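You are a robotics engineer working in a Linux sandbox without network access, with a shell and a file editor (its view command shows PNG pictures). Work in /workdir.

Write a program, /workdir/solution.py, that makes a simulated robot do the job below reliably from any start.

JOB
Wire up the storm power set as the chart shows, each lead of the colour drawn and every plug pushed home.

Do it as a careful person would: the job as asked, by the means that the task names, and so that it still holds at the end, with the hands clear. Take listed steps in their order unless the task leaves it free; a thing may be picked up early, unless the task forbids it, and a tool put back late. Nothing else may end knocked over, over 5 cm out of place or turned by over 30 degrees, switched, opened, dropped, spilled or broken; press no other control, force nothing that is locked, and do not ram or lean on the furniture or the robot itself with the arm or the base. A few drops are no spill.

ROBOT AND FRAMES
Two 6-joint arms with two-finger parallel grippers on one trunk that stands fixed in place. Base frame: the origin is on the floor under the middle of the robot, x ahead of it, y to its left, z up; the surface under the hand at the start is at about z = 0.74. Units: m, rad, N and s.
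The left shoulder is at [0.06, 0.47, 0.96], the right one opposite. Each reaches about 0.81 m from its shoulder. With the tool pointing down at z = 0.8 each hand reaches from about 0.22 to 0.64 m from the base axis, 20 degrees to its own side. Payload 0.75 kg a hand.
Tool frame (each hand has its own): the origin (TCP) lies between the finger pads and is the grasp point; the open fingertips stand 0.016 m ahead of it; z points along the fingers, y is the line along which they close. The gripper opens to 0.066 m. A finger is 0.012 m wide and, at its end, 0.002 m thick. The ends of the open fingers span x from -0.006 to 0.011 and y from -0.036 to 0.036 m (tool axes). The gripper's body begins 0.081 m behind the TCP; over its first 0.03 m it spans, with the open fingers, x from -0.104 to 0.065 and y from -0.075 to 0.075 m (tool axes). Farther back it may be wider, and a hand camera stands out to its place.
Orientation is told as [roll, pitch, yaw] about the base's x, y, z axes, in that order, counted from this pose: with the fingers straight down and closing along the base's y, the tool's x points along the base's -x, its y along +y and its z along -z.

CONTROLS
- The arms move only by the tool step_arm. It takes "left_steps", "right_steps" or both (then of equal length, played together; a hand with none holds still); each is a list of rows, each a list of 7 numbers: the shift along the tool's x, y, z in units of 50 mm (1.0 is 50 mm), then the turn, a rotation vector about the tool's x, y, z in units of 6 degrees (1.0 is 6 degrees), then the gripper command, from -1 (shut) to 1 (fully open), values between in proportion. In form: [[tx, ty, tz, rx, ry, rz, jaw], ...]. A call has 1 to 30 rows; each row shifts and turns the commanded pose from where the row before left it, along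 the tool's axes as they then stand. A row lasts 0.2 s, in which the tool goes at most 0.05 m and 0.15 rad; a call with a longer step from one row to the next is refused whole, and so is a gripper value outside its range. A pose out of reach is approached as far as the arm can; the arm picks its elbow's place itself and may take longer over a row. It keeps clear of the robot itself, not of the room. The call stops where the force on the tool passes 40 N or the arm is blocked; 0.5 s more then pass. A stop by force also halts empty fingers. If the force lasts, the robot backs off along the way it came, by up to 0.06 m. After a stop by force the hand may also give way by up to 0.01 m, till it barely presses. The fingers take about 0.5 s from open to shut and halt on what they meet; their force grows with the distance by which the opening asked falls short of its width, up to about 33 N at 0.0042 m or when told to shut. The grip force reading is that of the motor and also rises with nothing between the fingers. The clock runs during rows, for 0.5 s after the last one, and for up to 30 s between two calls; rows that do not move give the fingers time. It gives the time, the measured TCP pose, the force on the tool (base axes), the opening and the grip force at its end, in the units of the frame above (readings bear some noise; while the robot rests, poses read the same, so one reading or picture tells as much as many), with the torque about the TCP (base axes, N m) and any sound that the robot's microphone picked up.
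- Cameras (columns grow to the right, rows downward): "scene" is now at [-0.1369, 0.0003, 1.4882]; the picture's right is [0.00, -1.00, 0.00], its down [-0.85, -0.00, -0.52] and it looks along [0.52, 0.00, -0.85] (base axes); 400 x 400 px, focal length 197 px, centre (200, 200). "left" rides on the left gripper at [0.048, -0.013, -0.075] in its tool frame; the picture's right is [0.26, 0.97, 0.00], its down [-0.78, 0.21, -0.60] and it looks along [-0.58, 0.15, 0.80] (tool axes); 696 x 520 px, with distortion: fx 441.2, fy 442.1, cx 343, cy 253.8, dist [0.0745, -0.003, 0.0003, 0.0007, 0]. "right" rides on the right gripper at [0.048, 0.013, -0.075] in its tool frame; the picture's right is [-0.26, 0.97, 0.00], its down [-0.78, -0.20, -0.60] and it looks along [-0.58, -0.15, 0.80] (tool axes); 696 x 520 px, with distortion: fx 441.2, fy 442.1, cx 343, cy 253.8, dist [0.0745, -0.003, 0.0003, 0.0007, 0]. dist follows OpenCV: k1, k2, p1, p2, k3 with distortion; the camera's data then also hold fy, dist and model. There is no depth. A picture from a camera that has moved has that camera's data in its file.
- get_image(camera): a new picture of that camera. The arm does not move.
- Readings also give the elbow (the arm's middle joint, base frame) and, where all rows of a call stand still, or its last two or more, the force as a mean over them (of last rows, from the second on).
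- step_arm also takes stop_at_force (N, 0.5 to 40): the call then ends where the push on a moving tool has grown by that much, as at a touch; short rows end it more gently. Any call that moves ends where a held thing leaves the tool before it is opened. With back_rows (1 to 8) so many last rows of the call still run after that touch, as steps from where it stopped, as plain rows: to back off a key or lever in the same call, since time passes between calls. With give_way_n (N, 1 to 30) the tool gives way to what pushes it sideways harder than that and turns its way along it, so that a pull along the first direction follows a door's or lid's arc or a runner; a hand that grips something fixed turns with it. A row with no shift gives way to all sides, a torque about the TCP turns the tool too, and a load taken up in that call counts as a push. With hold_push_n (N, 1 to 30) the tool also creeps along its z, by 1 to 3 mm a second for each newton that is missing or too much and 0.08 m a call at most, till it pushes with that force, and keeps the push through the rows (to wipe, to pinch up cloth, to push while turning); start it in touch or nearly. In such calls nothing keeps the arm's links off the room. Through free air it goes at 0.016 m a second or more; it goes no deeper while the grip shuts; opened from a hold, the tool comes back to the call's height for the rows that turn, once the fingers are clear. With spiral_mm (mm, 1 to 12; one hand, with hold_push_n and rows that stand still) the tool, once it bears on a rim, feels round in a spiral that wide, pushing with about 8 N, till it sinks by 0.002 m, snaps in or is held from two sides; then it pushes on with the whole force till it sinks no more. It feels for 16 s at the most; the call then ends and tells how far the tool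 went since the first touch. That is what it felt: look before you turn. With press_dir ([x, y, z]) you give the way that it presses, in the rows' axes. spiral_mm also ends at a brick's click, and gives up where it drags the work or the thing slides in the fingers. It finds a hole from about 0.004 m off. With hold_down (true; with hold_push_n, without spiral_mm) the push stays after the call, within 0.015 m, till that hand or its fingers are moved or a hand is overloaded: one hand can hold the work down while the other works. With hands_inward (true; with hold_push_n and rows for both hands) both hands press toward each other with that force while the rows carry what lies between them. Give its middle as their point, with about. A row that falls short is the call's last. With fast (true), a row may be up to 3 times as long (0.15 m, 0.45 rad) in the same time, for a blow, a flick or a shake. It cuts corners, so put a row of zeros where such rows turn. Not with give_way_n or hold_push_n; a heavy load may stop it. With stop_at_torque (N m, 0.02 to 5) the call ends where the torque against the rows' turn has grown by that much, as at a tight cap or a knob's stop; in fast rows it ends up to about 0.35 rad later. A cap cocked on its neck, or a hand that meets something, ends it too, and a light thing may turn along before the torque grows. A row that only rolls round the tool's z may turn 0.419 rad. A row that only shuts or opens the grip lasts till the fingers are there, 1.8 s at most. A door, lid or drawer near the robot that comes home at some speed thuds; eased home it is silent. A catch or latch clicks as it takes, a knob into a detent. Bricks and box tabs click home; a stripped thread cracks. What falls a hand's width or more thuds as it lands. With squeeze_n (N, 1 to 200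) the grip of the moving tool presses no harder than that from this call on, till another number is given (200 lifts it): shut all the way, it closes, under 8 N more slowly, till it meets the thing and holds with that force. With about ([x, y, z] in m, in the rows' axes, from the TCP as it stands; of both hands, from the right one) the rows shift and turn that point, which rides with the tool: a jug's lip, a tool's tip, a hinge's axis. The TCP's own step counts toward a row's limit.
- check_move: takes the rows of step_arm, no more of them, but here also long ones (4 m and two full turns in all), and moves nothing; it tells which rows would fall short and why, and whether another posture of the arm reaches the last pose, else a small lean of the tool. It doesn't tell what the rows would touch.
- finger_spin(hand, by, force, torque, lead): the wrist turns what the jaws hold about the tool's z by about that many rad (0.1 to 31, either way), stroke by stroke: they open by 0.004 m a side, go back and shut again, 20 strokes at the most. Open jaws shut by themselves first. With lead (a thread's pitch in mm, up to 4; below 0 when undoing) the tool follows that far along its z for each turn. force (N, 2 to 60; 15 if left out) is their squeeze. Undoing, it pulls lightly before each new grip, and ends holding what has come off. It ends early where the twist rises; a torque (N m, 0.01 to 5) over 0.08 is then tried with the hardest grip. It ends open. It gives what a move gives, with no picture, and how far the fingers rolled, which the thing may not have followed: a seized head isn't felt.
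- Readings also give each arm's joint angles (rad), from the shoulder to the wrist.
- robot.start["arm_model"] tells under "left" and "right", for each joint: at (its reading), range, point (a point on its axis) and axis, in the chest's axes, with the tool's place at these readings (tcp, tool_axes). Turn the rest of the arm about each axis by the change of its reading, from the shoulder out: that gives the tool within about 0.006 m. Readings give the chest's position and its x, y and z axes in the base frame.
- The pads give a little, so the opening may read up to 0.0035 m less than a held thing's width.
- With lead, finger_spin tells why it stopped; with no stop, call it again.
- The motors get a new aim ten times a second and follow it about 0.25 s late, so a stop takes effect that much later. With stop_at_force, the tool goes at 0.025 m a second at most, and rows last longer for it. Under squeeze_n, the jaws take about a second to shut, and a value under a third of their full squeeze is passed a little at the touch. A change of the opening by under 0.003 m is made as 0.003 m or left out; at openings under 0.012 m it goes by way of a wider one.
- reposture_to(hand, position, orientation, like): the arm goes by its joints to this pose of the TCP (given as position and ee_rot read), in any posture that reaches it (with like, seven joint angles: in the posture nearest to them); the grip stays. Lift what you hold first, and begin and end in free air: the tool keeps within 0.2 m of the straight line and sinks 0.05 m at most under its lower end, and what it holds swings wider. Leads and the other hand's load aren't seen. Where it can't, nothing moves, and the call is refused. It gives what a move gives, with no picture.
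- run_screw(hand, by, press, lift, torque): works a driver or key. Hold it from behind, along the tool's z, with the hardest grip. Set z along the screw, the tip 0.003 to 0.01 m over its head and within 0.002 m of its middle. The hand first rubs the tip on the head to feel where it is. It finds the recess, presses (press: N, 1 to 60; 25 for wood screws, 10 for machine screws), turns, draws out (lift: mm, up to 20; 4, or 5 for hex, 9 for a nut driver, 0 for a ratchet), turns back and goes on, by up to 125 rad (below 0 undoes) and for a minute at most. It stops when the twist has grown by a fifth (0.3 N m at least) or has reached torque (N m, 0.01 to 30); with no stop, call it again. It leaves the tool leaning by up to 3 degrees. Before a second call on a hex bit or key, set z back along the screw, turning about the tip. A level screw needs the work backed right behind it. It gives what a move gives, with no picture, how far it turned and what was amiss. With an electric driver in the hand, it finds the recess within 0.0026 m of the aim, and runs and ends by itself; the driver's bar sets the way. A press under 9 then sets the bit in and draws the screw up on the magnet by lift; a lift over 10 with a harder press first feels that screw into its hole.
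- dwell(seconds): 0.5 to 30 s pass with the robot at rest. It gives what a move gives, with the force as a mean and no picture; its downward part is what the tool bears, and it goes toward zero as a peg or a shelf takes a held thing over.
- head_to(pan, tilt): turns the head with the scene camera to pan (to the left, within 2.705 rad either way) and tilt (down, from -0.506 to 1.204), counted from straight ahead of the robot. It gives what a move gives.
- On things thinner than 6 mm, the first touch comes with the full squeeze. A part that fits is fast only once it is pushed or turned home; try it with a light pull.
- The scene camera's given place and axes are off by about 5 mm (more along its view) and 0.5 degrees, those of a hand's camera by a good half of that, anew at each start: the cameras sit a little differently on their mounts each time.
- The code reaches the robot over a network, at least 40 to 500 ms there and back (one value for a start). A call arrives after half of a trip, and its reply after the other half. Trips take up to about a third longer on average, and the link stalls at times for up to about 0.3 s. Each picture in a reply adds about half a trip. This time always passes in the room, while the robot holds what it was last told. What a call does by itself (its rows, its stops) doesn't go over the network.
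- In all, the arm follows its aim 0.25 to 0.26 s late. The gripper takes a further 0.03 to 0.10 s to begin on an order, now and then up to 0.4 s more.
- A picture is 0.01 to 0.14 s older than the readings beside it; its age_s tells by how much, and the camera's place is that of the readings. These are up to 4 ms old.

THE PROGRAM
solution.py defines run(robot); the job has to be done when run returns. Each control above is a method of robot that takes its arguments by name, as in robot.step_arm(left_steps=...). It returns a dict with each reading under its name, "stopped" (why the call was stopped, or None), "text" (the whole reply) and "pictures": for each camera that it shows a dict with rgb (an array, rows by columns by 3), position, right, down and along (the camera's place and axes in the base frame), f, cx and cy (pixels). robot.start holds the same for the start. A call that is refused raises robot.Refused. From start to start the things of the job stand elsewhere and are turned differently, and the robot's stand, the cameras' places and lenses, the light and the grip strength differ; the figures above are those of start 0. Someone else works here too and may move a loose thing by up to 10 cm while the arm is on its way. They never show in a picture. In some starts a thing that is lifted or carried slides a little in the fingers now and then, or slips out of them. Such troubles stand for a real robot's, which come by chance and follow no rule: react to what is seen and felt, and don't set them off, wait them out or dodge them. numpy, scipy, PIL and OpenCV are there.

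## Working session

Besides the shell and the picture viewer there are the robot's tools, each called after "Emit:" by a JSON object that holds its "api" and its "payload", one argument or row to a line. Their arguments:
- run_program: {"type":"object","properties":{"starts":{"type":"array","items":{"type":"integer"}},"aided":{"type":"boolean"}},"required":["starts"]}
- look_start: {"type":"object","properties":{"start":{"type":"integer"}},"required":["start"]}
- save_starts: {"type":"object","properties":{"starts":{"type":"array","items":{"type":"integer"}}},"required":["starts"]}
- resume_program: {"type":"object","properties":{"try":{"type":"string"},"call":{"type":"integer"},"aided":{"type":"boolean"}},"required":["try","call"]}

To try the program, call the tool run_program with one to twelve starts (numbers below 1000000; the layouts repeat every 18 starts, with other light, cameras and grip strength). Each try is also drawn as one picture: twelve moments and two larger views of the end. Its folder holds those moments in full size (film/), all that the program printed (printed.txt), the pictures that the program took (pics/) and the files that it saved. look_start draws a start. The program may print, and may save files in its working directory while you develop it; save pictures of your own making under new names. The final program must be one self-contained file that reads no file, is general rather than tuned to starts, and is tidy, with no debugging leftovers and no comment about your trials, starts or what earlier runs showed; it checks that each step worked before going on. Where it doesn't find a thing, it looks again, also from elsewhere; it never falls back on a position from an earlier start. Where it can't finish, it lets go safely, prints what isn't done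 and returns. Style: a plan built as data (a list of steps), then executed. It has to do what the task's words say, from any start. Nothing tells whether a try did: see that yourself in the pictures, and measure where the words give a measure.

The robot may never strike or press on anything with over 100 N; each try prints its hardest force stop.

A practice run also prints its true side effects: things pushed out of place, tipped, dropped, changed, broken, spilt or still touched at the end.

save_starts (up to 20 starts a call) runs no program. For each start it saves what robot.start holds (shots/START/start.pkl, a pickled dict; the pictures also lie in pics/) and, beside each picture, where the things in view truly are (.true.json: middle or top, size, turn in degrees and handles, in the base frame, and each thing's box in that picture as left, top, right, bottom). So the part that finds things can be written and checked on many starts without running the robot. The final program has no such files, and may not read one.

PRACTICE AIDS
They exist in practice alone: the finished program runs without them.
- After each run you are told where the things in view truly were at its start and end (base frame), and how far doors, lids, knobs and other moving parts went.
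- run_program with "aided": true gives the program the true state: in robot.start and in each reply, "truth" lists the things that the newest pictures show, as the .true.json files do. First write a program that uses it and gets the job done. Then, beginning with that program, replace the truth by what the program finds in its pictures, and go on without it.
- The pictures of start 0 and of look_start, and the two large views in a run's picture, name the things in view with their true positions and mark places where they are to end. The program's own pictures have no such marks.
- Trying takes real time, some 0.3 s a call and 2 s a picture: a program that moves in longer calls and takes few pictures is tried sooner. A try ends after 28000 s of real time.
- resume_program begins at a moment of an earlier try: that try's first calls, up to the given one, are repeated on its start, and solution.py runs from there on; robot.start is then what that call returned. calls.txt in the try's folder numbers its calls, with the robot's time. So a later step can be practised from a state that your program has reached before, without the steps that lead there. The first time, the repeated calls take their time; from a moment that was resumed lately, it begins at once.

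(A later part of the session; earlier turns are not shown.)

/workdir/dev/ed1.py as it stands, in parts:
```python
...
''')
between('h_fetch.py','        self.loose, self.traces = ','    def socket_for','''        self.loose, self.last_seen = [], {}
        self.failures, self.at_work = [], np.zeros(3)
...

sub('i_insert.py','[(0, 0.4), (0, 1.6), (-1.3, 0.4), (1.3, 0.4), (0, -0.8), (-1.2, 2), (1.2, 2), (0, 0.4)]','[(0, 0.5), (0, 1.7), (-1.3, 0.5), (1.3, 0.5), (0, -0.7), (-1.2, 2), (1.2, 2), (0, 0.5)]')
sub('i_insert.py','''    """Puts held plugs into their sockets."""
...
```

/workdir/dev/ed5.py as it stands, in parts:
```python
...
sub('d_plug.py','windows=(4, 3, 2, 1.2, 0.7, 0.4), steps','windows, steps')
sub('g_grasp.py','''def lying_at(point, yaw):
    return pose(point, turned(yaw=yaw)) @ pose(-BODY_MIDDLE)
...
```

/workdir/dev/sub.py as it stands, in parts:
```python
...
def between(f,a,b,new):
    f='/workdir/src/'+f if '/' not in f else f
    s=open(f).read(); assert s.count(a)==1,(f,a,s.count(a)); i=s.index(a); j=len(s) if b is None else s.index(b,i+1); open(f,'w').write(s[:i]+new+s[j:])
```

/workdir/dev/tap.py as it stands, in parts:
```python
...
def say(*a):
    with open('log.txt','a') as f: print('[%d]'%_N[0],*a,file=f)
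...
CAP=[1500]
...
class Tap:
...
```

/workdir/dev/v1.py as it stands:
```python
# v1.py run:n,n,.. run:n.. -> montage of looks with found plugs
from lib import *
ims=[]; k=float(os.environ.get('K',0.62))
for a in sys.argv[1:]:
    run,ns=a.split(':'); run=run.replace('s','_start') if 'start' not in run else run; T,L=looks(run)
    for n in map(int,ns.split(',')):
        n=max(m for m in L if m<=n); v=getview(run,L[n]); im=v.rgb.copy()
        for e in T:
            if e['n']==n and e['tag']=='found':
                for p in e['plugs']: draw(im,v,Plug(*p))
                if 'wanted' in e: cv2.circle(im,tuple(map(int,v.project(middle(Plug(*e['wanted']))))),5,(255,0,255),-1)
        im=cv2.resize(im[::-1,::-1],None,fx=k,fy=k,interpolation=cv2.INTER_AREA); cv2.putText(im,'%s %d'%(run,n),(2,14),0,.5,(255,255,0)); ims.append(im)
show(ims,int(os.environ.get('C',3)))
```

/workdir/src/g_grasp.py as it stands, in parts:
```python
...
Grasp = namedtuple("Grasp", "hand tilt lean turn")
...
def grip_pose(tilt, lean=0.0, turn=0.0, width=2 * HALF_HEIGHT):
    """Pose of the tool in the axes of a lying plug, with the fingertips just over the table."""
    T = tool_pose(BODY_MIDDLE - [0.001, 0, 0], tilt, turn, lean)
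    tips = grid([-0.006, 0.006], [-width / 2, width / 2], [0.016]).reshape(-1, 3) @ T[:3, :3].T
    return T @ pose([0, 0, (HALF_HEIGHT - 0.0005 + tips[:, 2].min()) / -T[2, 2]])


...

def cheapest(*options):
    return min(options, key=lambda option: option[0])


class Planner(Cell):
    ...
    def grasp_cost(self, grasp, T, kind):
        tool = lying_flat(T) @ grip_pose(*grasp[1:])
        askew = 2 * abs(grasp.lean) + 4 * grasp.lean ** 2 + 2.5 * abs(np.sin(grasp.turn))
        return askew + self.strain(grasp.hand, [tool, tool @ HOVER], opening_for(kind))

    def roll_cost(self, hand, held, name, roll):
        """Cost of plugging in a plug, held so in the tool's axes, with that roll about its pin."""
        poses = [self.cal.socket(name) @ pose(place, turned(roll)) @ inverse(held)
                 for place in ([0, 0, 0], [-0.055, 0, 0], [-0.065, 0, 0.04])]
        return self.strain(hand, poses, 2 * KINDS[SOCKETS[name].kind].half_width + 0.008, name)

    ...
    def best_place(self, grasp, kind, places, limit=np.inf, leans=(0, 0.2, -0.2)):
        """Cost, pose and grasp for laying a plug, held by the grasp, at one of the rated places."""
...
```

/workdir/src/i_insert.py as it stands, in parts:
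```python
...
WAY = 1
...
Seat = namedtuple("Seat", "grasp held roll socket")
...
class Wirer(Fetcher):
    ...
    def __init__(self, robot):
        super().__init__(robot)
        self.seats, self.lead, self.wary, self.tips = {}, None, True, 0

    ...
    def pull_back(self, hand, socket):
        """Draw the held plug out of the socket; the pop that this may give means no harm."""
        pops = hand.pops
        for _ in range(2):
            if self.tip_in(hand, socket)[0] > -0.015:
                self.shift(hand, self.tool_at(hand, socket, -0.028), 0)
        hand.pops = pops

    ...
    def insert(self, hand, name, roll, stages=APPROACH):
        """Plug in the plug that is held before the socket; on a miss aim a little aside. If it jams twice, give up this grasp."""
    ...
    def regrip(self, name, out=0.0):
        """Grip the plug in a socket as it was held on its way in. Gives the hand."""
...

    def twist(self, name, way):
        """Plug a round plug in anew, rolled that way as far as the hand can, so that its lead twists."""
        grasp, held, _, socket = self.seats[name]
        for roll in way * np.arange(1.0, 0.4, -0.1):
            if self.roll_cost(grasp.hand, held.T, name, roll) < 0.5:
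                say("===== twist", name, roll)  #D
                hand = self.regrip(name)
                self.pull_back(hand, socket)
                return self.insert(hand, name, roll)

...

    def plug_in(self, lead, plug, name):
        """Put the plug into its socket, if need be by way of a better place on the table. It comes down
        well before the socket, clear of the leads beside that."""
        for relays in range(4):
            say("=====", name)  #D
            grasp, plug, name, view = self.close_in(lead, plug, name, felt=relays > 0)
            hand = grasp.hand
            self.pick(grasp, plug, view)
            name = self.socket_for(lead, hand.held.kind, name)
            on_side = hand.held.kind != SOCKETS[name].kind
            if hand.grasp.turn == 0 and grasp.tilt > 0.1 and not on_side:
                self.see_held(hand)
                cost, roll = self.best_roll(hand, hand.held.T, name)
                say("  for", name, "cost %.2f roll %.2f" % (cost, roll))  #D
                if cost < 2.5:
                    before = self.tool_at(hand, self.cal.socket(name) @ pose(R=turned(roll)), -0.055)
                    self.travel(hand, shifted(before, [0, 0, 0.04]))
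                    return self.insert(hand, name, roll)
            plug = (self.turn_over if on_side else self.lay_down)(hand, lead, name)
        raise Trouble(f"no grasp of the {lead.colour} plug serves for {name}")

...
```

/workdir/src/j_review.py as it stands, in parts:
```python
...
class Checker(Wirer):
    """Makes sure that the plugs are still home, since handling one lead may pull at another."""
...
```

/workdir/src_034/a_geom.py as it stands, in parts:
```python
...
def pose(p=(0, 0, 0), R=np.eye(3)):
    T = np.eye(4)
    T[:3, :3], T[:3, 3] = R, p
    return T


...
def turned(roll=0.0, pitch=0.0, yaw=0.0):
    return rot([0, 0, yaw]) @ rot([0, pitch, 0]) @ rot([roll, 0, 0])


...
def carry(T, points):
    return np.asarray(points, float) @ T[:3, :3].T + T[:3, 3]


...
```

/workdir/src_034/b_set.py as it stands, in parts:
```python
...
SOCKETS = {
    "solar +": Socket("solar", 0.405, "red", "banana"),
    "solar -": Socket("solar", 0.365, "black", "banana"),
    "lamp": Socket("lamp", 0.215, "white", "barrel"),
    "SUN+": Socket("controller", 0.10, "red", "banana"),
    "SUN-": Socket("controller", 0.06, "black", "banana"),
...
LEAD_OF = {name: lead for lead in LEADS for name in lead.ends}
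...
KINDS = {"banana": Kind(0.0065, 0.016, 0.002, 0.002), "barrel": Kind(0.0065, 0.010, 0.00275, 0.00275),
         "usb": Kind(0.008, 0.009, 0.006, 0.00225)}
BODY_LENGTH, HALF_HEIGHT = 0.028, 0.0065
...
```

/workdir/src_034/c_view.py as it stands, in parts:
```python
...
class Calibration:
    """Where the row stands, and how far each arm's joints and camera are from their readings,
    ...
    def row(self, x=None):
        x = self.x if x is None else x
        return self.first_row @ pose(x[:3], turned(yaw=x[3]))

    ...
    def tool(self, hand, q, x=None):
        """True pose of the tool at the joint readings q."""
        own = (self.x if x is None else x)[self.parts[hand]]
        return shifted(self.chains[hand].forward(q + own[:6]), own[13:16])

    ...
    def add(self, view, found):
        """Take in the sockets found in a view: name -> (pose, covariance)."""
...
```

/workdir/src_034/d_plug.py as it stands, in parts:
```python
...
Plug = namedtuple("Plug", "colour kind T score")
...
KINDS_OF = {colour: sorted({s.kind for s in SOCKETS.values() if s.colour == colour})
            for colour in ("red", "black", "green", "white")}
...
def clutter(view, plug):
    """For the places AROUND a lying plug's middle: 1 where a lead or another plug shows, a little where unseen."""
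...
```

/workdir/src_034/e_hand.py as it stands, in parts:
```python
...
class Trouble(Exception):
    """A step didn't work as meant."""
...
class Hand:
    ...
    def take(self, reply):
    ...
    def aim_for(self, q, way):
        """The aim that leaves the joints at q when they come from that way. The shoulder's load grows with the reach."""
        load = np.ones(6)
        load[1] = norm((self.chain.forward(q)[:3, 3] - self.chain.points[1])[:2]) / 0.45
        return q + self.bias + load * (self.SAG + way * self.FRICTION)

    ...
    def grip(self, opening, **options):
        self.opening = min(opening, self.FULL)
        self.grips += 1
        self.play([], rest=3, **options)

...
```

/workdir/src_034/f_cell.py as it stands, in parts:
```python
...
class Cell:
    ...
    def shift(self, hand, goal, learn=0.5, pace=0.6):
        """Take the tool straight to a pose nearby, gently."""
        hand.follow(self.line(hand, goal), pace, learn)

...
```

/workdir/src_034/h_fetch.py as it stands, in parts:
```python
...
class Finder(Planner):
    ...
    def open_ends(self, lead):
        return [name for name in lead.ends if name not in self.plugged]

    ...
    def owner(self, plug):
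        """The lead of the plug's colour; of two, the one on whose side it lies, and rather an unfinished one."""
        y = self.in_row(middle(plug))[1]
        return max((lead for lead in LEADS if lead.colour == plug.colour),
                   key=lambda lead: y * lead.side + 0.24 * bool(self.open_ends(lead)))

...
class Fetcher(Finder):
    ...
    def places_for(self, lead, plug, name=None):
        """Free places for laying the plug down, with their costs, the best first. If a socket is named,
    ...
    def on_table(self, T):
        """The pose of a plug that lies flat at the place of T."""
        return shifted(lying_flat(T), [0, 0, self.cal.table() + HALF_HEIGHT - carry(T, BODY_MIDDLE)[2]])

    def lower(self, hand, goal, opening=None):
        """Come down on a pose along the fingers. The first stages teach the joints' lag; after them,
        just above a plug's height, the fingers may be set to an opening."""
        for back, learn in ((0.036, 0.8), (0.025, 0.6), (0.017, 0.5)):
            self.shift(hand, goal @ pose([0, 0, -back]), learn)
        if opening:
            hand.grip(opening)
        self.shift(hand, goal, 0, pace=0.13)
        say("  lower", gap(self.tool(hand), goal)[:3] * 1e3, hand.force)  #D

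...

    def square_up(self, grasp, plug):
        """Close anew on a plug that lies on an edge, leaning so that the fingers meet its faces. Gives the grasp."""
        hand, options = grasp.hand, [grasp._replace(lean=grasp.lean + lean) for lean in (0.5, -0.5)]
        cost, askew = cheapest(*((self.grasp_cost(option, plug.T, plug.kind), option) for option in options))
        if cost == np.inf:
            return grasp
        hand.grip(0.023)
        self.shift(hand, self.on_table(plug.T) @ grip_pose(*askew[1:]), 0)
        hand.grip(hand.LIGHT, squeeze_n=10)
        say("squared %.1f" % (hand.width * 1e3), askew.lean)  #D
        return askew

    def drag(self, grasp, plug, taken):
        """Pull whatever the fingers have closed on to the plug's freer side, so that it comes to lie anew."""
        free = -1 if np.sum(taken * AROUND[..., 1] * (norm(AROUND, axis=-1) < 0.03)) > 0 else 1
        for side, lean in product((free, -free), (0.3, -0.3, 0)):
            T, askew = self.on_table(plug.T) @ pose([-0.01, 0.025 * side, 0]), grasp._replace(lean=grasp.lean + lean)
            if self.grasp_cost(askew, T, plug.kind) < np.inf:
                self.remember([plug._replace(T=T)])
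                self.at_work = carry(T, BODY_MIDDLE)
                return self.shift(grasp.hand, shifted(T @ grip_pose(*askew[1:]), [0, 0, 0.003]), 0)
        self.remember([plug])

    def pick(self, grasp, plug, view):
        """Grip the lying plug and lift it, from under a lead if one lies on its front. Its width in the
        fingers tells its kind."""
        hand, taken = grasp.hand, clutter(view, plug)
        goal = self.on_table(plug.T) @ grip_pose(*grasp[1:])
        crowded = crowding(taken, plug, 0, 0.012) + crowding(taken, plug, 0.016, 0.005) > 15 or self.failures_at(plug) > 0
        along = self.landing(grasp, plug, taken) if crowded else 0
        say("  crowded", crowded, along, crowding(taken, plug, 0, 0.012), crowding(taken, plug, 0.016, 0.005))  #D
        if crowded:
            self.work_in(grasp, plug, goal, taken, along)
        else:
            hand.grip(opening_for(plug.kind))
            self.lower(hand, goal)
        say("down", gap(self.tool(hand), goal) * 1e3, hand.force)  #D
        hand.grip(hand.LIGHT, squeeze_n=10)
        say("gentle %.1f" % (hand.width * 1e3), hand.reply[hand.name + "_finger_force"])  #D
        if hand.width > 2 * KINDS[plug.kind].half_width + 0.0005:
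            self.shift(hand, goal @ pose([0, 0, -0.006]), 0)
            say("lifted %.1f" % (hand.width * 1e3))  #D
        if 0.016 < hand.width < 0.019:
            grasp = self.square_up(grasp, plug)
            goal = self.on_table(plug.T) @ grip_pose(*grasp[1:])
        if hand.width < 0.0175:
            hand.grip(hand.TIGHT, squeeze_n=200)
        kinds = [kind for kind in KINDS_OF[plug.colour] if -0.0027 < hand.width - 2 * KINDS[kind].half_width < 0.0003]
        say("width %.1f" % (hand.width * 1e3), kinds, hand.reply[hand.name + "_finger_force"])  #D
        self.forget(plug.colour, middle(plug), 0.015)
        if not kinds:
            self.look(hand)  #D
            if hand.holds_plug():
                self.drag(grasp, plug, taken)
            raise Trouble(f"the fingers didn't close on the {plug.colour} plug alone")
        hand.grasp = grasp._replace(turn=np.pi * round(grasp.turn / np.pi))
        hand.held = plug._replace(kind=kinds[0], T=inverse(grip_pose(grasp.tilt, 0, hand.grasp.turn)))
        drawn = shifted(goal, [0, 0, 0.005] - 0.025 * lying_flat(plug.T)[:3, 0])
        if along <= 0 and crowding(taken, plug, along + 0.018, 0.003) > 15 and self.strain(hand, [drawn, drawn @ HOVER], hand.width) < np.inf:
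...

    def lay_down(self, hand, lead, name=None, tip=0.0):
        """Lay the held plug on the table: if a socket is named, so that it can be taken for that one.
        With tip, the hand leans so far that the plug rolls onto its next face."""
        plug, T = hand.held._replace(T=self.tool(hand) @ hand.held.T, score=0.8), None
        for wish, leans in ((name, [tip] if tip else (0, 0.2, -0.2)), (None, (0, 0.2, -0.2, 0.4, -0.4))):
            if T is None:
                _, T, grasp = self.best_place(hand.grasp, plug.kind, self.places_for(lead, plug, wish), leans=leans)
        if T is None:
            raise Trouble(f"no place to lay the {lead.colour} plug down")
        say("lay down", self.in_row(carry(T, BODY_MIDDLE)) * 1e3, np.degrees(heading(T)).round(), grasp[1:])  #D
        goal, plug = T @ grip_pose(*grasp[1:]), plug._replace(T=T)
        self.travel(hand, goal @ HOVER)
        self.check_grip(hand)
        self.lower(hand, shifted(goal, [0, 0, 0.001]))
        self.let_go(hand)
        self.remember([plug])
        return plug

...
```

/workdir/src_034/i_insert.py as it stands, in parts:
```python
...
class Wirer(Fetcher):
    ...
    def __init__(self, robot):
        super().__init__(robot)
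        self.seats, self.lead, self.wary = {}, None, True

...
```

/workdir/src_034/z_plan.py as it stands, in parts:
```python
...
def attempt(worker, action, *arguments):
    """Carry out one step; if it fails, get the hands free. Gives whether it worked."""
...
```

View /workdir/v/a.png

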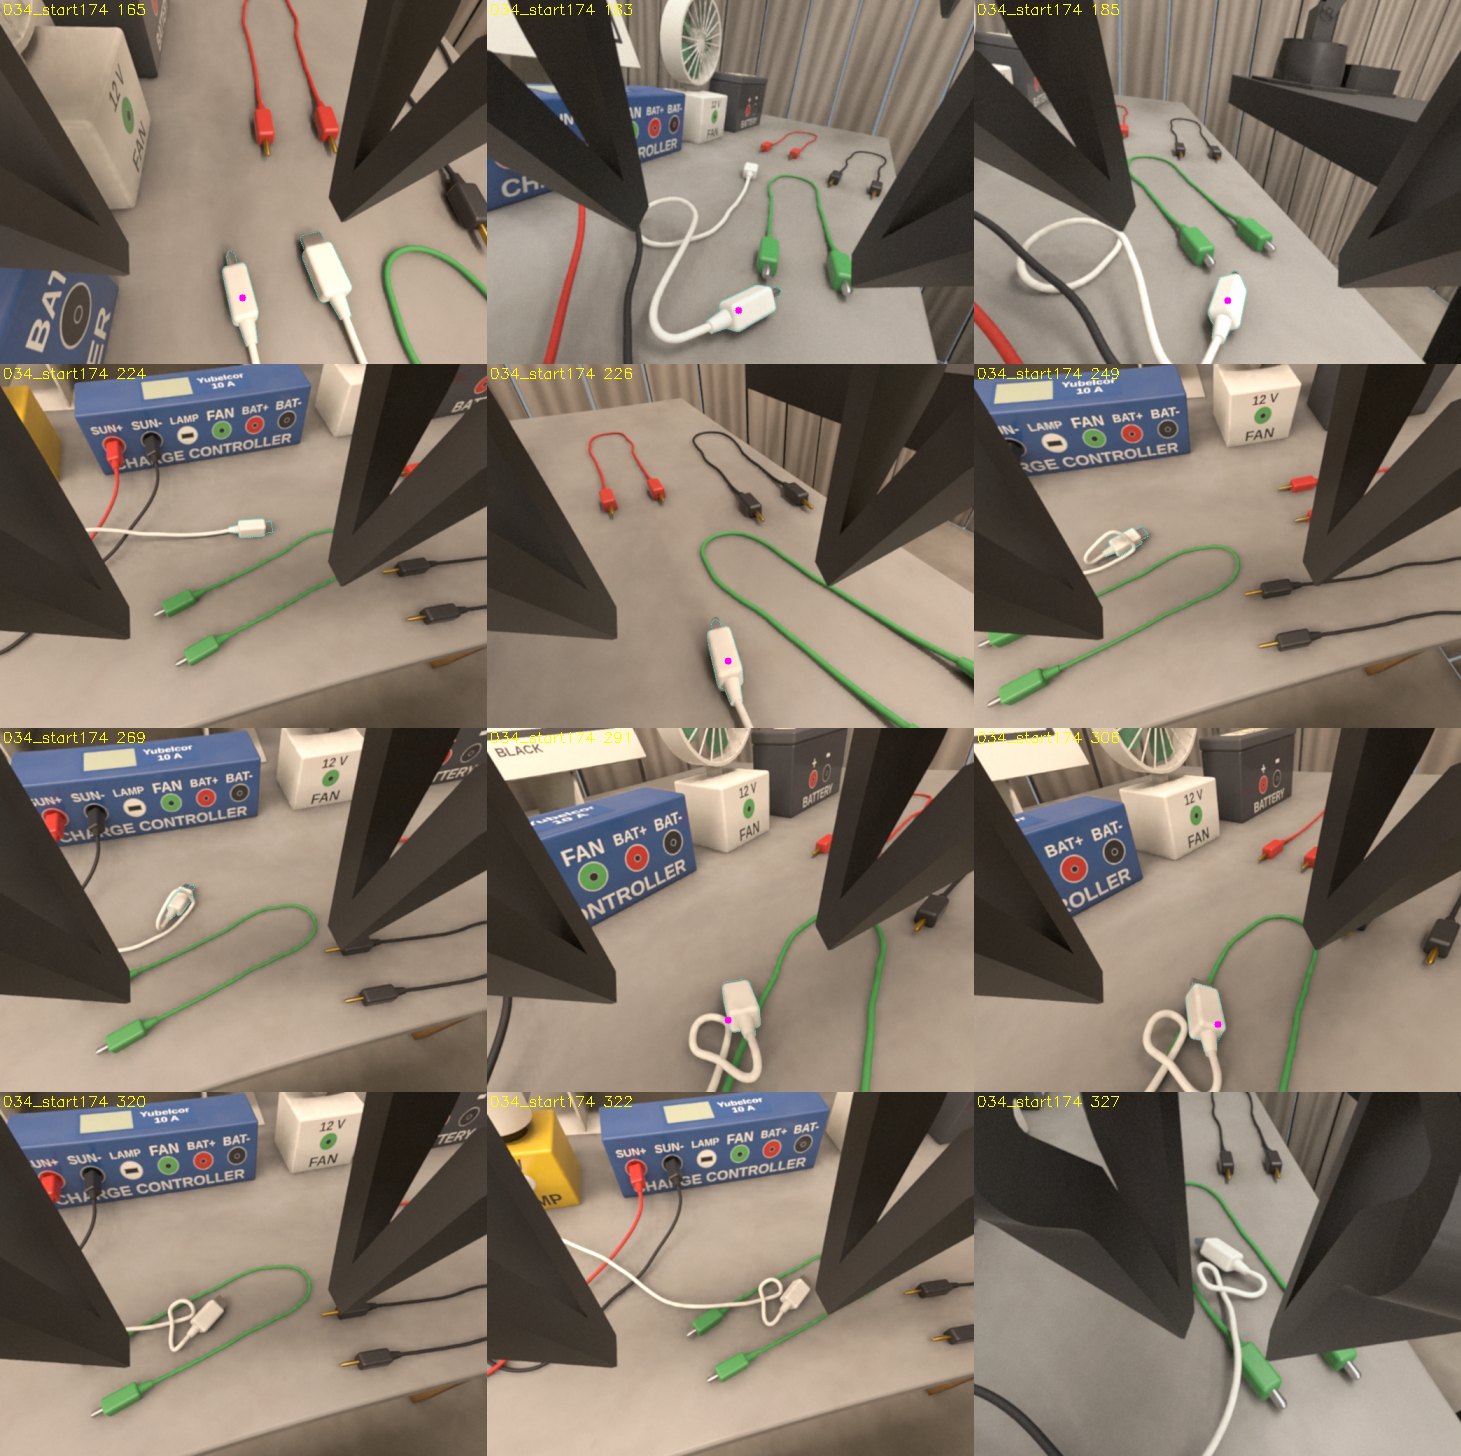

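```bash
cd /workdir; grep -E 'lay down|width|near' runs/034_start162/log.txt | awk -F'[][]' '$2>=340' | tr -s ' ' | cut -c1-120 | head -50; cd dev;  rm -f ../v/a.png; K=0.7 C=3 python3 v1.py 034s162:338,343,359,362,378,381,397,400,414
```

```text
[342] near left [0.43 0. 0. ] barrel 0.81 moved 2 turn 0.00 [-163.48 13.81 -32.46] -82.0
[349] width 11.9 ['barrel'] 30.2
[350] lay down [-150. 40. -33.5] -82.0 (0.43, 0.75, 0.0)
[359] near left [0.43 0. 0. ] usb 0.78 moved 9 turn 0.68 [-148.61 48.73 -32.55] -43.0
[361] near left [0.43 0. 0. ] barrel 0.80 moved 3 turn 0.02 [-148.95 50.23 -30.2 ] -44.0
[368] width 11.9 ['barrel'] 29.6
[369] lay down [-150. 40. -33.5] -44.0 (0.43, -0.75, 0.0)
[378] near left [0.43 0. 0. ] barrel 0.81 moved 10 turn 0.03 [-157.53 46.03 -32.49] -46.0
[385] width 11.9 ['barrel'] 30.4
[386] lay down [-150. 40. -33.5] -46.0 (0.43, 0.75, 0.0)
[395] near left [0.43 0. 0. ] usb 0.78 moved 4 turn 0.36 [-152.42 41.67 -30.81] -25.0
[397] near left [0.43 0. 0. ] usb 0.75 moved 2 turn 0.00 [-151.65 41.17 -32.99] -25.0
[404] width 11.9 ['barrel'] 30.7
[405] lay down [-190. 40. -33.5] -25.0 (0.43, -0.75, 0.0)
[414] near left [0.43 0. 0. ] barrel 0.80 moved 9 turn 0.19 [-198.14 36.61 -32.02] -14.0
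[421] width 11.9 ['barrel'] 30.1
[422] lay down [-190. 80. -33.5] -14.0 (0.43, 0.75, 0.0)
[431] near left [0.43 0. 0. ] barrel 0.83 moved 7 turn 0.23 [-195.79 84.28 -32.02] -1.0
[438] width 11.9 ['barrel'] 29.7
[439] lay down [-150. 80. -33.5] -0.0 (0.43, -0.75, 0.0)
[448] near left [0.43 0. 0. ] barrel 0.80 moved 10 turn 0.05 [-159.08 76.94 -30.76] 3.0
[457] width 11.9 ['barrel'] 29.9
[458] lay down [-150. 120. -33.5] 3.0 (0.43, 0.75, 0.0)
[467] near left [0.43 0. 0. ] barrel 0.59 moved 40 turn 0.62 [-188.96 129.8 -33.12] -33.0
[469] near left [0.43 0.1 0. ] barrel 0.82 moved 1 turn 0.00 [-189.97 129.18 -32.29] -33.0
[476] width 11.9 ['barrel'] 29.9
[477] lay down [-190. 80. -33.5] -33.0 (0.43, -0.75, 0.0)
[486] near left [0.43 0. 0. ] barrel 0.83 moved 8 turn 0.06 [-197.31 77.25 -32.03] -29.0
[493] width 11.9 ['barrel'] 30.1
[494] lay down [-150. 80. -33.5] -29.0 (0.43, 0.75, 0.0)
[503] near left [0.43 0. 0. ] barrel 0.80 moved 11 turn 0.55 [-153.76 89.53 -31.21] 3.0
[505] near left [0.43 0. 0. ] barrel 0.83 moved 1 turn 0.00 [-153.73 89.03 -32.52] 2.0
[512] width 11.9 ['barrel'] 30.6
[513] lay down [-150. 120. -33.5] 3.0 (0.43, -0.75, 0.0)
[522] near left [0.43 0. 0. ] barrel 0.64 moved 35 turn 0.55 [-184.14 112.56 -28.13] -29.0
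[524] near left [0.43 0. 0. ] barrel 0.81 moved 5 turn 0.04 [-180.87 112.92 -32.05] -31.0
[532] width 11.9 ['barrel'] 30.0
[533] lay down [-150. 80. -33.5] -31.0 (0.43, 0.75, 0.0)
[542] near left [0.43 0. 0. ] barrel 0.81 moved 8 turn 0.47 [-152.96 87.26 -31.99] -4.0
[544] near left [0.43 0. 0. ] barrel 0.82 moved 1 turn 0.01 [-153.96 86.96 -32.06] -4.0
[553] width 11.9 ['barrel'] 29.8
[554] lay down [-150. 80. -33.5] -4.0 (0.43, -0.75, 0.0)
[563] near left [0.43 0. 0. ] barrel 0.81 moved 7 turn 0.08 [-155.84 75.81 -31.39] 0.0
[571] width 11.9 ['barrel'] 29.6
[572] lay down [-150. 120. -33.5] 1.0 (0.43, 0.75, 0.0)
[585] near left [0.43 0.1 0. ] barrel 0.81 moved 1 turn 0.01 [-192.35 131.69 -32.06] -40.0
[593] width 11.9 ['barrel'] 29.9
[594] lay down [-150. 40. -33.5] -40.0 (0.43, 0.75, 0.0)
[603] near left [0.43 0. 0. ] usb 0.78 moved 10 turn 0.73 [-153.08 49.31 -35.95] 2.0
[605] near left [0.43 0. 0. ] barrel 0.81 moved 5 turn 0.07 [-154.66 50.72 -31.85] 5.0
```

View /workdir/v/a.png

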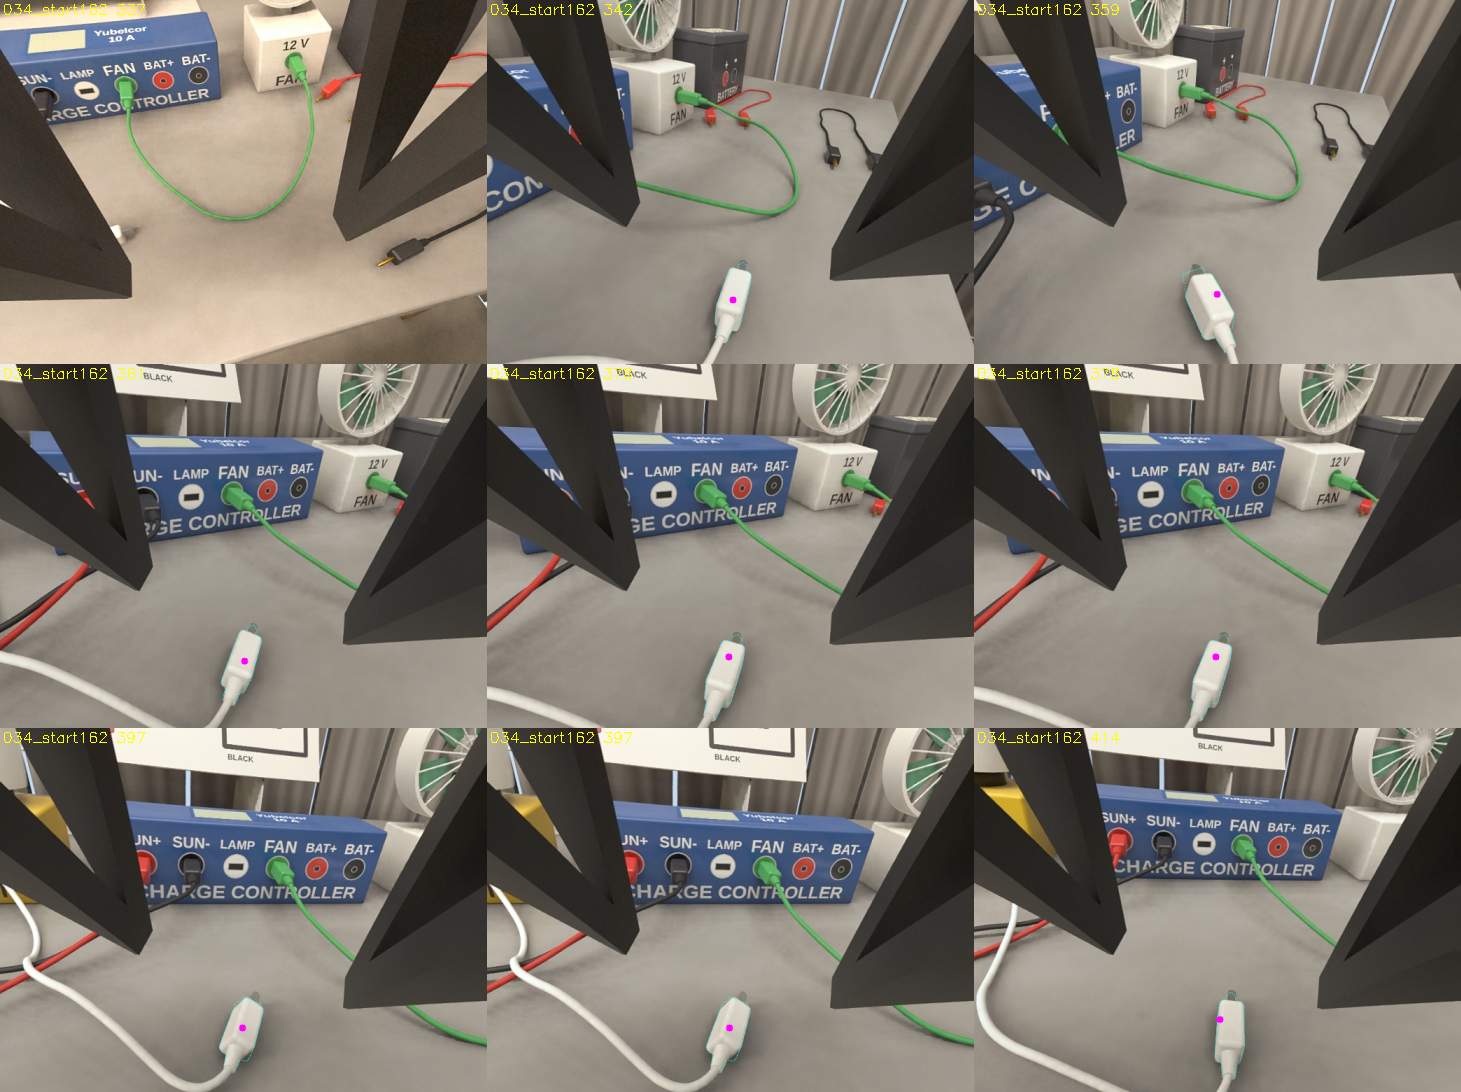

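```bash
cd /workdir; python3 - <<'E'
import sys; sys.path.insert(0,'dev'); from sub import *
between('i_insert.py','''    def twist(self''','''    def plug_in(self''','''    def twist(self, name):
        """Plug a round plug in anew, rolled as far as the hand can, the other way than last time,
        so that its lead turns the plug at its far end over."""
        grasp, held, last, socket = self.seats[name]
        for roll in np.arange(1.0, 0.4, -0.1) * (-1 if last > 0 else 1) * WAY:
            if self.roll_cost(grasp.hand, held.T, name, roll) < 0.5:
                say("===== twist", name, roll)  #D
                hand = self.regrip(name)
                self.pull_back(hand, socket)
                return self.insert(hand, name, roll)

''')
sub('i_insert.py','''            plug = (self.turn_over if on_side else self.lay_down)(hand, lead, name)''','''            plug = self.lay_down(hand, lead, name)
            for end in self.plugged.intersection(lead.ends) if on_side else ():
                self.twist(end)''')
sub('i_insert.py','self.wary, self.tips = {}, None, True, 0','self.wary = {}, None, True')
between('h_fetch.py','''    def square_up(self''','''    def drag(self''','''    def lean_to(self, grasp, plug, lean):
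        """Swing the hand round a lying plug, as far toward that lean as it can. Gives the grasp."""
        for askew in (grasp._replace(lean=lean * part) for part in (1, 0.8, 0.6)):
            if self.grasp_cost(askew, plug.T, plug.kind) < np.inf:
                self.shift(grasp.hand, self.on_table(plug.T) @ grip_pose(*askew[1:]), 0)
                return askew
        return grasp

    def square_up(self, grasp, plug):
        """Close anew on a plug that lies on an edge, from one side and the other, till the fingers meet its faces.
        A flat plug that lies on its side is tipped onto an edge first. Gives the grasp."""
        hand, kinds = grasp.hand, [SOCKETS[name].kind for name in self.open_ends(self.owner(plug))]
        for lean in (0.45, -0.45, 0.7, -0.7, 0) if plug.kind == "usb" else (0.5, -0.5):
            if 0.0115 < hand.width < 0.021 and not any(fits(hand.width, kind) for kind in kinds) and SQUARE:
                if fits(hand.width, "barrel"):
                    grasp = self.lean_to(grasp, plug, -0.75 * np.sign(lean))
                hand.grip(0.024)
                grasp = self.lean_to(grasp, plug, lean)
                hand.grip(hand.LIGHT, squeeze_n=10)
                say("squared %.1f" % (hand.width * 1e3), grasp.lean)  #D
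                if hand.width < 0.016:
                    hand.grip(hand.TIGHT, squeeze_n=200)
                    say("  tight %.1f" % (hand.width * 1e3))  #D
        return grasp

''')
between('h_fetch.py','''        if 0.016 < hand.width < 0.019:''','''        say("width %.1f" % (hand.width * 1e3), kinds''','''        if hand.width < 0.0175:
            hand.grip(hand.TIGHT, squeeze_n=200)
        grasp = self.square_up(grasp, plug)
        goal = self.on_table(plug.T) @ grip_pose(*grasp[1:])
        kinds = [kind for kind in KINDS_OF[plug.colour] if fits(hand.width, kind)]
''')
between('h_fetch.py','''    def lay_down(self''','''        if T is None:
            raise Trouble(f"no place''','''    def lay_down(self, hand, lead, name=None):
        """Lay the held plug on the table: if a socket is named, so that it can be taken for that one."""
        plug, T = hand.held._replace(T=self.tool(hand) @ hand.held.T, score=0.8), None
        for wish, leans in ((name, (0, 0.2, -0.2)), (None, (0, 0.2, -0.2, 0.4, -0.4))):
            if T is None:
                _, T, grasp = self.best_place(hand.grasp, plug.kind, self.places_for(lead, plug, wish), leans=leans)
''')
sub('g_grasp.py','''def cheapest(''','''def fits(width, kind):
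    """Whether the fingers' opening is that of a grip on the sides of this kind of plug."""
    return -0.0027 < width - 2 * KINDS[kind].half_width < 0.0003


def cheapest(''')
sub('i_insert.py','WAY = 1\n','WAY = 1\nSQUARE = True\n')
E
grep -n "gentle\|lifted\|squared\|width" runs/03[034]*/log.txt | grep -A2 -E "gentle 1[3-9]|gentle 2" | grep -v usb | grep -E "gentle|lifted|width" | awk '{print $1,$2,$3,$4}' | sed 's/runs.//;s/.log.txt[:-][0-9]*[:-]/ /' | awk '$3=="gentle" && ($4<14.9||$4>15.4){p=3} p>0{printf "%s ", (p==3? $0 : $3" "$4); p--; if(!p)print ""}' | cut -c1-100; sed -n '/def fit_near/,/return max/p' src/i_insert.py | grep fits; grep -n "fits\b" src/*.py | grep -v '"""'
```

```text
030_start120 [198] gentle 12.4 9.2 030_start120 [221] gentle 18.1 9.3 lifted 18.1 width 18.1 
030_start121 [197] gentle 15.6 9.2 030_start121 [225] gentle 10.6 2.7 030_start122 [50] gentle 14.6 
030_start122 [209] gentle 12.4 11.0 030_start122 [230] gentle 16.7 7.8 lifted 16.6 030_start123 [170
030_start124 [76] gentle 12.4 8.4 width 12.0 030_start124 [106] gentle 14.8 8.2 gentle 15.0 lifted 1
030_start124 [272] gentle 12.5 8.3 030_start124 [296] gentle 17.4 8.9 lifted 17.3 width 16.8 
030_start124 [392] gentle 13.5 9.6 width 12.1 030_start124 [409] gentle 12.5 8.7 gentle 15.4 030_sta
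030_start126 [232] gentle 12.5 8.5 gentle 15.1 lifted 12.5 
030_start127 [153] gentle 14.2 9.2 lifted 12.5 width 11.8 
030_start127 [201] gentle 12.5 10.1 gentle 15.4 030_start127 [250] gentle 15.5 9.2 030_start127 [300
030_start130 [208] gentle 12.3 8.4 gentle 15.1 lifted 13.0 
030_start134 [109] gentle 15.5 8.9 030_start134 [138] gentle 12.4 9.4 030_start134 [296] gentle 13.1
030_start135 [174] gentle 18.6 8.3 lifted 16.0 gentle 15.4 
030_start135 [221] gentle 13.4 7.6 width 12.2 030_start135 [242] gentle 12.5 8.0 030_start135 [273] 
030_start135 [336] gentle 14.1 7.3 lifted 14.1 width 12.2 
030_start137 [191] gentle 15.5 9.5 030_start137 [218] gentle 12.6 10.0 033_start144 [180] gentle 15.
033_start146 [199] gentle 12.4 9.1 033_start146 [229] gentle 14.5 8.3 lifted 12.4 width 12.0 
033_start147 [178] gentle 15.5 9.6 033_start147 [209] gentle 12.3 11.1 033_start148 [50] gentle 14.3
033_start148 [183] gentle 15.5 7.8 033_start148 [214] gentle 12.4 9.6 033_start148 [434] gentle 14.3
033_start149 [47] gentle 14.5 8.7 lifted 12.5 width 11.9 
033_start149 [318] gentle 9.0 0.0 gentle 15.4 lifted 15.4 
033_start149 [395] gentle 21.2 8.9 lifted 19.4 width 19.4 
033_start149 [454] gentle 15.7 9.1 lifted 15.4 033_start149 [472] gentle 15.7 8.4 lifted 15.4 033_st
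033_start149 [775] gentle 12.5 8.3 033_start150 [145] gentle 14.4 8.2 lifted 12.4 width 12.1 
033_start150 [179] gentle 15.5 9.8 033_start150 [213] gentle 12.4 8.8 033_start151 [175] gentle 17.3
033_start152 [48] gentle 13.4 9.2 width 12.0 033_start152 [102] gentle 12.4 10.3 gentle 15.3 033_sta
033_start152 [490] gentle 16.8 8.9 lifted 16.8 width 16.4 
033_start152 [526] gentle 16.8 7.8 lifted 16.8 width 16.4 
033_start152 [541] gentle 17.0 9.7 lifted 16.8 width 16.4 
033_start152 [558] gentle 16.6 10.0 lifted 16.6 width 16.2 
033_start152 [681] gentle 17.4 8.9 lifted 17.4 width 17.0 
033_start154 [322] gentle 15.5 7.9 gentle 15.2 lifted 12.4 
033_start156 [195] gentle 12.4 9.9 033_start156 [362] gentle 17.5 8.8 lifted 17.5 width 17.5 
033_start157 [157] gentle 14.6 8.3 lifted 12.4 width 11.9 
033_start157 [190] gentle 15.7 9.1 gentle 14.9 lifted 12.4 
033_start160 [98] gentle 13.8 9.0 lifted 12.5 width 12.2 
033_start160 [218] gentle 13.4 9.2 width 12.2 033_start160 [248] gentle 13.8 8.6 lifted 13.1 width 1
034_start153 [52] gentle 13.8 8.3 lifted 12.4 width 12.0 
034_start153 [179] gentle 14.0 9.2 lifted 13.6 width 12.2 
034_start153 [267] gentle 14.8 8.2 lifted 14.0 width 12.0 
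034_start153 [301] gentle 13.6 9.8 lifted 12.4 width 12.0 
034_start155 [115] gentle 14.6 9.2 lifted 14.6 width 13.4 
034_start155 [263] gentle 12.5 9.5 034_start158 [50] gentle 15.6 8.2 lifted 13.9 width 12.2 
034_start158 [226] gentle 15.6 8.1 034_start158 [255] gentle 12.2 8.8 034_start159 [181] gentle 14.3
034_start159 [238] gentle 15.6 9.0 034_start159 [266] gentle 12.2 9.7 gentle 15.4 034_start162 [295]
034_start166 [50] gentle 14.8 8.1 lifted 12.4 width 12.0 
034_start166 [234] gentle 15.6 8.1 034_start166 [261] gentle 12.4 9.8 034_start167 [47] gentle 14.1 
034_start167 [291] gentle 12.5 8.4 034_start174 [191] gentle 16.8 8.4 lifted 16.8 034_start174 [259]
034_start174 [313] gentle 19.5 10.3 lifted 19.5 width 19.5 
034_start174 [391] gentle 15.8 8.4 034_start174 [440] gentle 12.4 10.4 034_start175 [99] gentle 14.4
034_start175 [224] gentle 15.5 8.3 034_start175 [252] gentle 12.2 10.2 034_start180 [199] gentle 17.
034_start198 [284] gentle 19.1 7.8 lifted 19.1 width 19.1 
034_start198 [297] gentle 16.4 9.0 lifted 16.4 gentle 15.2 
034_start198 [389] gentle 18.7 7.1 034_start198 [426] gentle 10.1 2.5 width 5.5 034_start198 [460] g
034_start198 [474] gentle 14.4 8.3 lifted 13.3 width 12.1 
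034_start216 [198] gentle 17.4 10.2 lifted 17.4 gentle 15.3 
    fits = [fit_plug(view, plug._replace(T=plug.T @ nudge(start)), HELD, windows, steps) for start in starts]
    fits = [fit._replace(score=fit.score * np.interp(bare_share(view, fit), (0, 0.8, 0.95), (0, 0.7, 1))) for fit in fits]
    return max(fits, key=lambda fit: fit.score)
src/d_plug.py:180:def rough_fits(view, colour, point):
src/d_plug.py:215:        for guess in rough_fits(view, colour, seed):
src/d_plug.py:232:        fits = [fit_plug(view, Plug(plug.colour, kind, T, 0), spread * LYING, windows) for kind in KINDS_OF[plug.colour]]
src/d_plug.py:233:        return [fit._replace(score=fit.score * (0.9 if lift else 1)) for fit in fits]
src/d_plug.py:235:    fits = tried(spread=0.5, windows=(1.5, 1.2, 1, 0.7, 0.4))
src/d_plug.py:236:    if 0.3 < max(fit.score for fit in fits) < 0.8:
src/d_plug.py:237:        fits += tried()
src/d_plug.py:238:    if 0.4 < max(fit.score for fit in fits) < 0.72:
src/d_plug.py:239:        fits += tried(0.002, np.pi / 4) + tried(0.004, 0, 0.3) + tried(0.005, np.pi / 4, 0.3)
src/d_plug.py:240:    best = max(fits, key=lambda fit: fit.score)
src/g_grasp.py:21:def fits(width, kind):
src/h_fetch.py:254:            if 0.0115 < hand.width < 0.021 and not any(fits(hand.width, kind) for kind in kinds) and SQUARE:
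src/h_fetch.py:255:                if fits(hand.width, "barrel"):
src/h_fetch.py:300:        kinds = [kind for kind in KINDS_OF[plug.colour] if fits(hand.width, kind)]
src/i_insert.py:26:    fits = [fit_plug(view, plug._replace(T=plug.T @ nudge(start)), HELD, windows, steps) for start in starts]
src/i_insert.py:27:    fits = [fit._replace(score=fit.score * np.interp(bare_share(view, fit), (0, 0.8, 0.95), (0, 0.7, 1))) for fit in fits]
src/i_insert.py:28:    return max(fits, key=lambda fit: fit.score)
```

```bash
cd /workdir; python3 - <<'E'
import sys; sys.path.insert(0,'dev'); from sub import *
sub('g_grasp.py','def fits(width, kind):','def has_width(kind, width):')
sub('g_grasp.py','half_width < 0.0003','half_width < -0.0001')
between('h_fetch.py','''    def square_up(self''','''    def drag(self''','''    def close_on(self, grasp, plug):
        """Shut the fingers gently. If they stay too far apart, raise them a little, so that a lead caught
        beside the plug slips out. Then grip hard, unless they are still much too far apart."""
        hand = grasp.hand
        hand.grip(hand.LIGHT, squeeze_n=10)
        say("gentle %.1f" % (hand.width * 1e3), hand.reply[hand.name + "_finger_force"], grasp.lean)  #D
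        if hand.width > 2 * KINDS[plug.kind].half_width + 0.0005:
            self.shift(hand, self.grip_at(grasp, plug) @ pose([0, 0, -0.006]), 0)
            say("lifted %.1f" % (hand.width * 1e3))  #D
        if hand.width < 0.0175:
            hand.grip(hand.TIGHT, squeeze_n=200)

    def square_up(self, grasp, plug):
        """Close anew on a plug that lies on an edge, from one side and the other, till the fingers meet its faces.
        A flat plug that lies on its side is tipped onto an edge first. Gives the grasp."""
        hand = grasp.hand
        kinds = {s.kind for name, s in SOCKETS.items() if s.colour == plug.colour and name not in self.plugged}
        for lean in (0.45, -0.45, 0.7, -0.7, 0) if plug.kind == "usb" else (0.5, -0.5):
            if 0.0115 < hand.width < 0.021 and not any(has_width(kind, hand.width) for kind in kinds) and SQUARE:
                say("square up %.1f" % (hand.width * 1e3))  #D
                if hand.width < 2 * HALF_HEIGHT:
                    grasp = self.lean_to(grasp, plug, -0.75 * np.sign(lean))
                hand.grip(0.024)
                grasp = self.lean_to(grasp, plug, lean)
                self.close_on(grasp, plug)
        return grasp

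''')
between('h_fetch.py','''        hand.grip(hand.LIGHT, squeeze_n=10)
        say("gentle %.1f" % (hand.width * 1e3), hand.reply[hand.name + "_finger_force"])''','''        say("width %.1f" % (hand.width * 1e3), kinds''','''        self.close_on(grasp, plug)
        grasp = self.square_up(grasp, plug)
        goal, kinds = self.grip_at(grasp, plug), [kind for kind in KINDS_OF[plug.colour] if has_width(kind, hand.width)]
''')
sub('h_fetch.py','self.shift(grasp.hand, self.on_table(plug.T) @ grip_pose(*askew[1:]), 0)','self.shift(grasp.hand, self.grip_at(askew, plug), 0)')
sub('h_fetch.py','''        hand, taken = grasp.hand, clutter(view, plug)
        goal = self.on_table(plug.T) @ grip_pose(*grasp[1:])
''','''        hand, taken, goal = grasp.hand, clutter(view, plug), self.grip_at(grasp, plug)
''')
sub('h_fetch.py','''    def lower(self''','''    def grip_at(self, grasp, plug):
        return self.on_table(plug.T) @ grip_pose(*grasp[1:])

    def lower(self''')
E
cat > dev/e12.py <<'E'


import re as _re, os as _os
def restore(robot,src,n):
    T=[]
    with open('/workdir/runs/%s/tap.pkl'%src,'rb') as f:
        while True:
            try: T.append(_pk.load(f))
            except Exception: break
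    now=dict(robot.start); robot=Tap(robot); CAP[0]=now['clock']+400
    robot.start=dict(T[0]['reply']); w=Checker(robot)
    last={}
    for e in T:
        if e['tag']=='call' and e['n']<=n: last.update(e['reply'])
    last.update(now); last['heard']=None
    for h in w.hands.values():
        h.take(last); h.aim=h.aim_for(h.q,0); h.adrift=True
    w.cal=Calibration({k:h.chain for k,h in w.hands.items()},[e for e in T if e['tag']=='look'][-1]['row'])
    w.cal.x=[e for e in T if e['tag'] in('look','sockets') and e['n']<=n][-1]['x']; w.cal.add=lambda *a:None
    for l in open('/workdir/runs/%s/log.txt'%src):
        m=_re.match(r'\[(\d+)\]\s+in (.*)',l)
        if m and int(m[1])<=n: w.plugged.add(m[2].strip())
    for e in T:
        if e['n']>n: break
        if e['tag']=='look': hn=e['view']['hand']
        if e['tag']=='lined':
            w.seats[e['name']]=Seat(Grasp(w.hands[hn],0.4,0,0),Plug(*e['held']),e['roll'],e['socket']@pose([0,*e['aside']],turned(e['roll'])))
    return w
def run(robot):
    w=restore(robot,'034_start162',340)
    w.last_seen[LEAD_OF['LAMP']]=carry(w.cal.row(),[-0.16,0.01,-0.033])
    attempt(w,'recover')
    attempt(w,'connect',LEAD_OF['LAMP'])
    say('END',max(h.reply["clock"] for h in w.hands.values()))
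E
dev/build.sh dev/e12.py; sed -n 335,345p runs/034_start162/calls.txt | cut -c1-120
```

```text
2034 solution.py
335 704.5 s step_arm
336 708.7 s step_arm
337 709.0 s get_image
338 717.5 s step_arm
339 721.7 s step_arm
340 722.0 s get_image
341 729.3 s step_arm
342 729.5 s get_image
343 732.1 s step_arm
344 733.7 s step_arm
345 735.0 s step_arm
```

Emit:
{"api": "resume_program", "payload": {
  "try": "034_start162",
  "call": 340,
  "aided": true
}}

```text
start 162: the program ran to its end; ended at 1123 s after 172 calls; force stops 0; side effects: none; picture: runs/035_start162/film.png
truly, at the start (base frame, m): red lead middle [0.294, 0.379, 0.742]; red plug middle [0.364, 0.257, 0.746], turned -160.0 degrees; red plug middle [0.319, 0.241, 0.746], turned -160.0 degrees; green lead middle [0.433, -0.106, 0.746]; green plug middle [0.434, 0.009, 0.746], turned -13.0 degrees; green plug middle [0.481, -0.002, 0.746], turned -13.0 degrees; black lead middle [0.476, 0.289, 0.742]; black plug middle [0.473, 0.145, 0.746], turned 159.0 degrees; black plug middle [0.428, 0.163, 0.746], turned 159.0 degrees; red lead middle [0.52, -0.404, 0.742]; red plug middle [0.479, -0.285, 0.746], turned 30.0 degrees; red plug middle [0.521, -0.26, 0.746], turned 30.0 degrees; white lead middle [0.4, -0.034, 0.742]; white plug middle [0.463, -0.133, 0.746], turned -159.0 degrees; white plug middle [0.418, -0.15, 0.746], turned -160.0 degrees; black lead middle [0.352, -0.366, 0.742]
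truly, at the end (base frame, m): red lead middle [0.424, 0.258, 0.76]; red plug middle [0.534, 0.1, 0.78], turned -90.0 degrees; green lead middle [0.428, -0.116, 0.763]; green plug middle [0.531, -0.02, 0.78], turned -90.0 degrees; green plug middle [0.531, -0.215, 0.78], turned -90.0 degrees; black lead middle [0.46, 0.254, 0.762]; black plug middle [0.534, 0.06, 0.78], turned -91.0 degrees; red lead middle [0.52, -0.404, 0.742]; red plug middle [0.479, -0.285, 0.746], turned 30.0 degrees; red plug middle [0.521, -0.26, 0.746], turned 30.0 degrees; white lead middle [0.482, 0.19, 0.762]; white plug middle [0.391, 0.077, 0.748], turned -88.0 degrees; black lead middle [0.352, -0.366, 0.742]; black plug middle [0.35, -0.225, 0.746], turned 11.0 degrees
Step connect failed:
```

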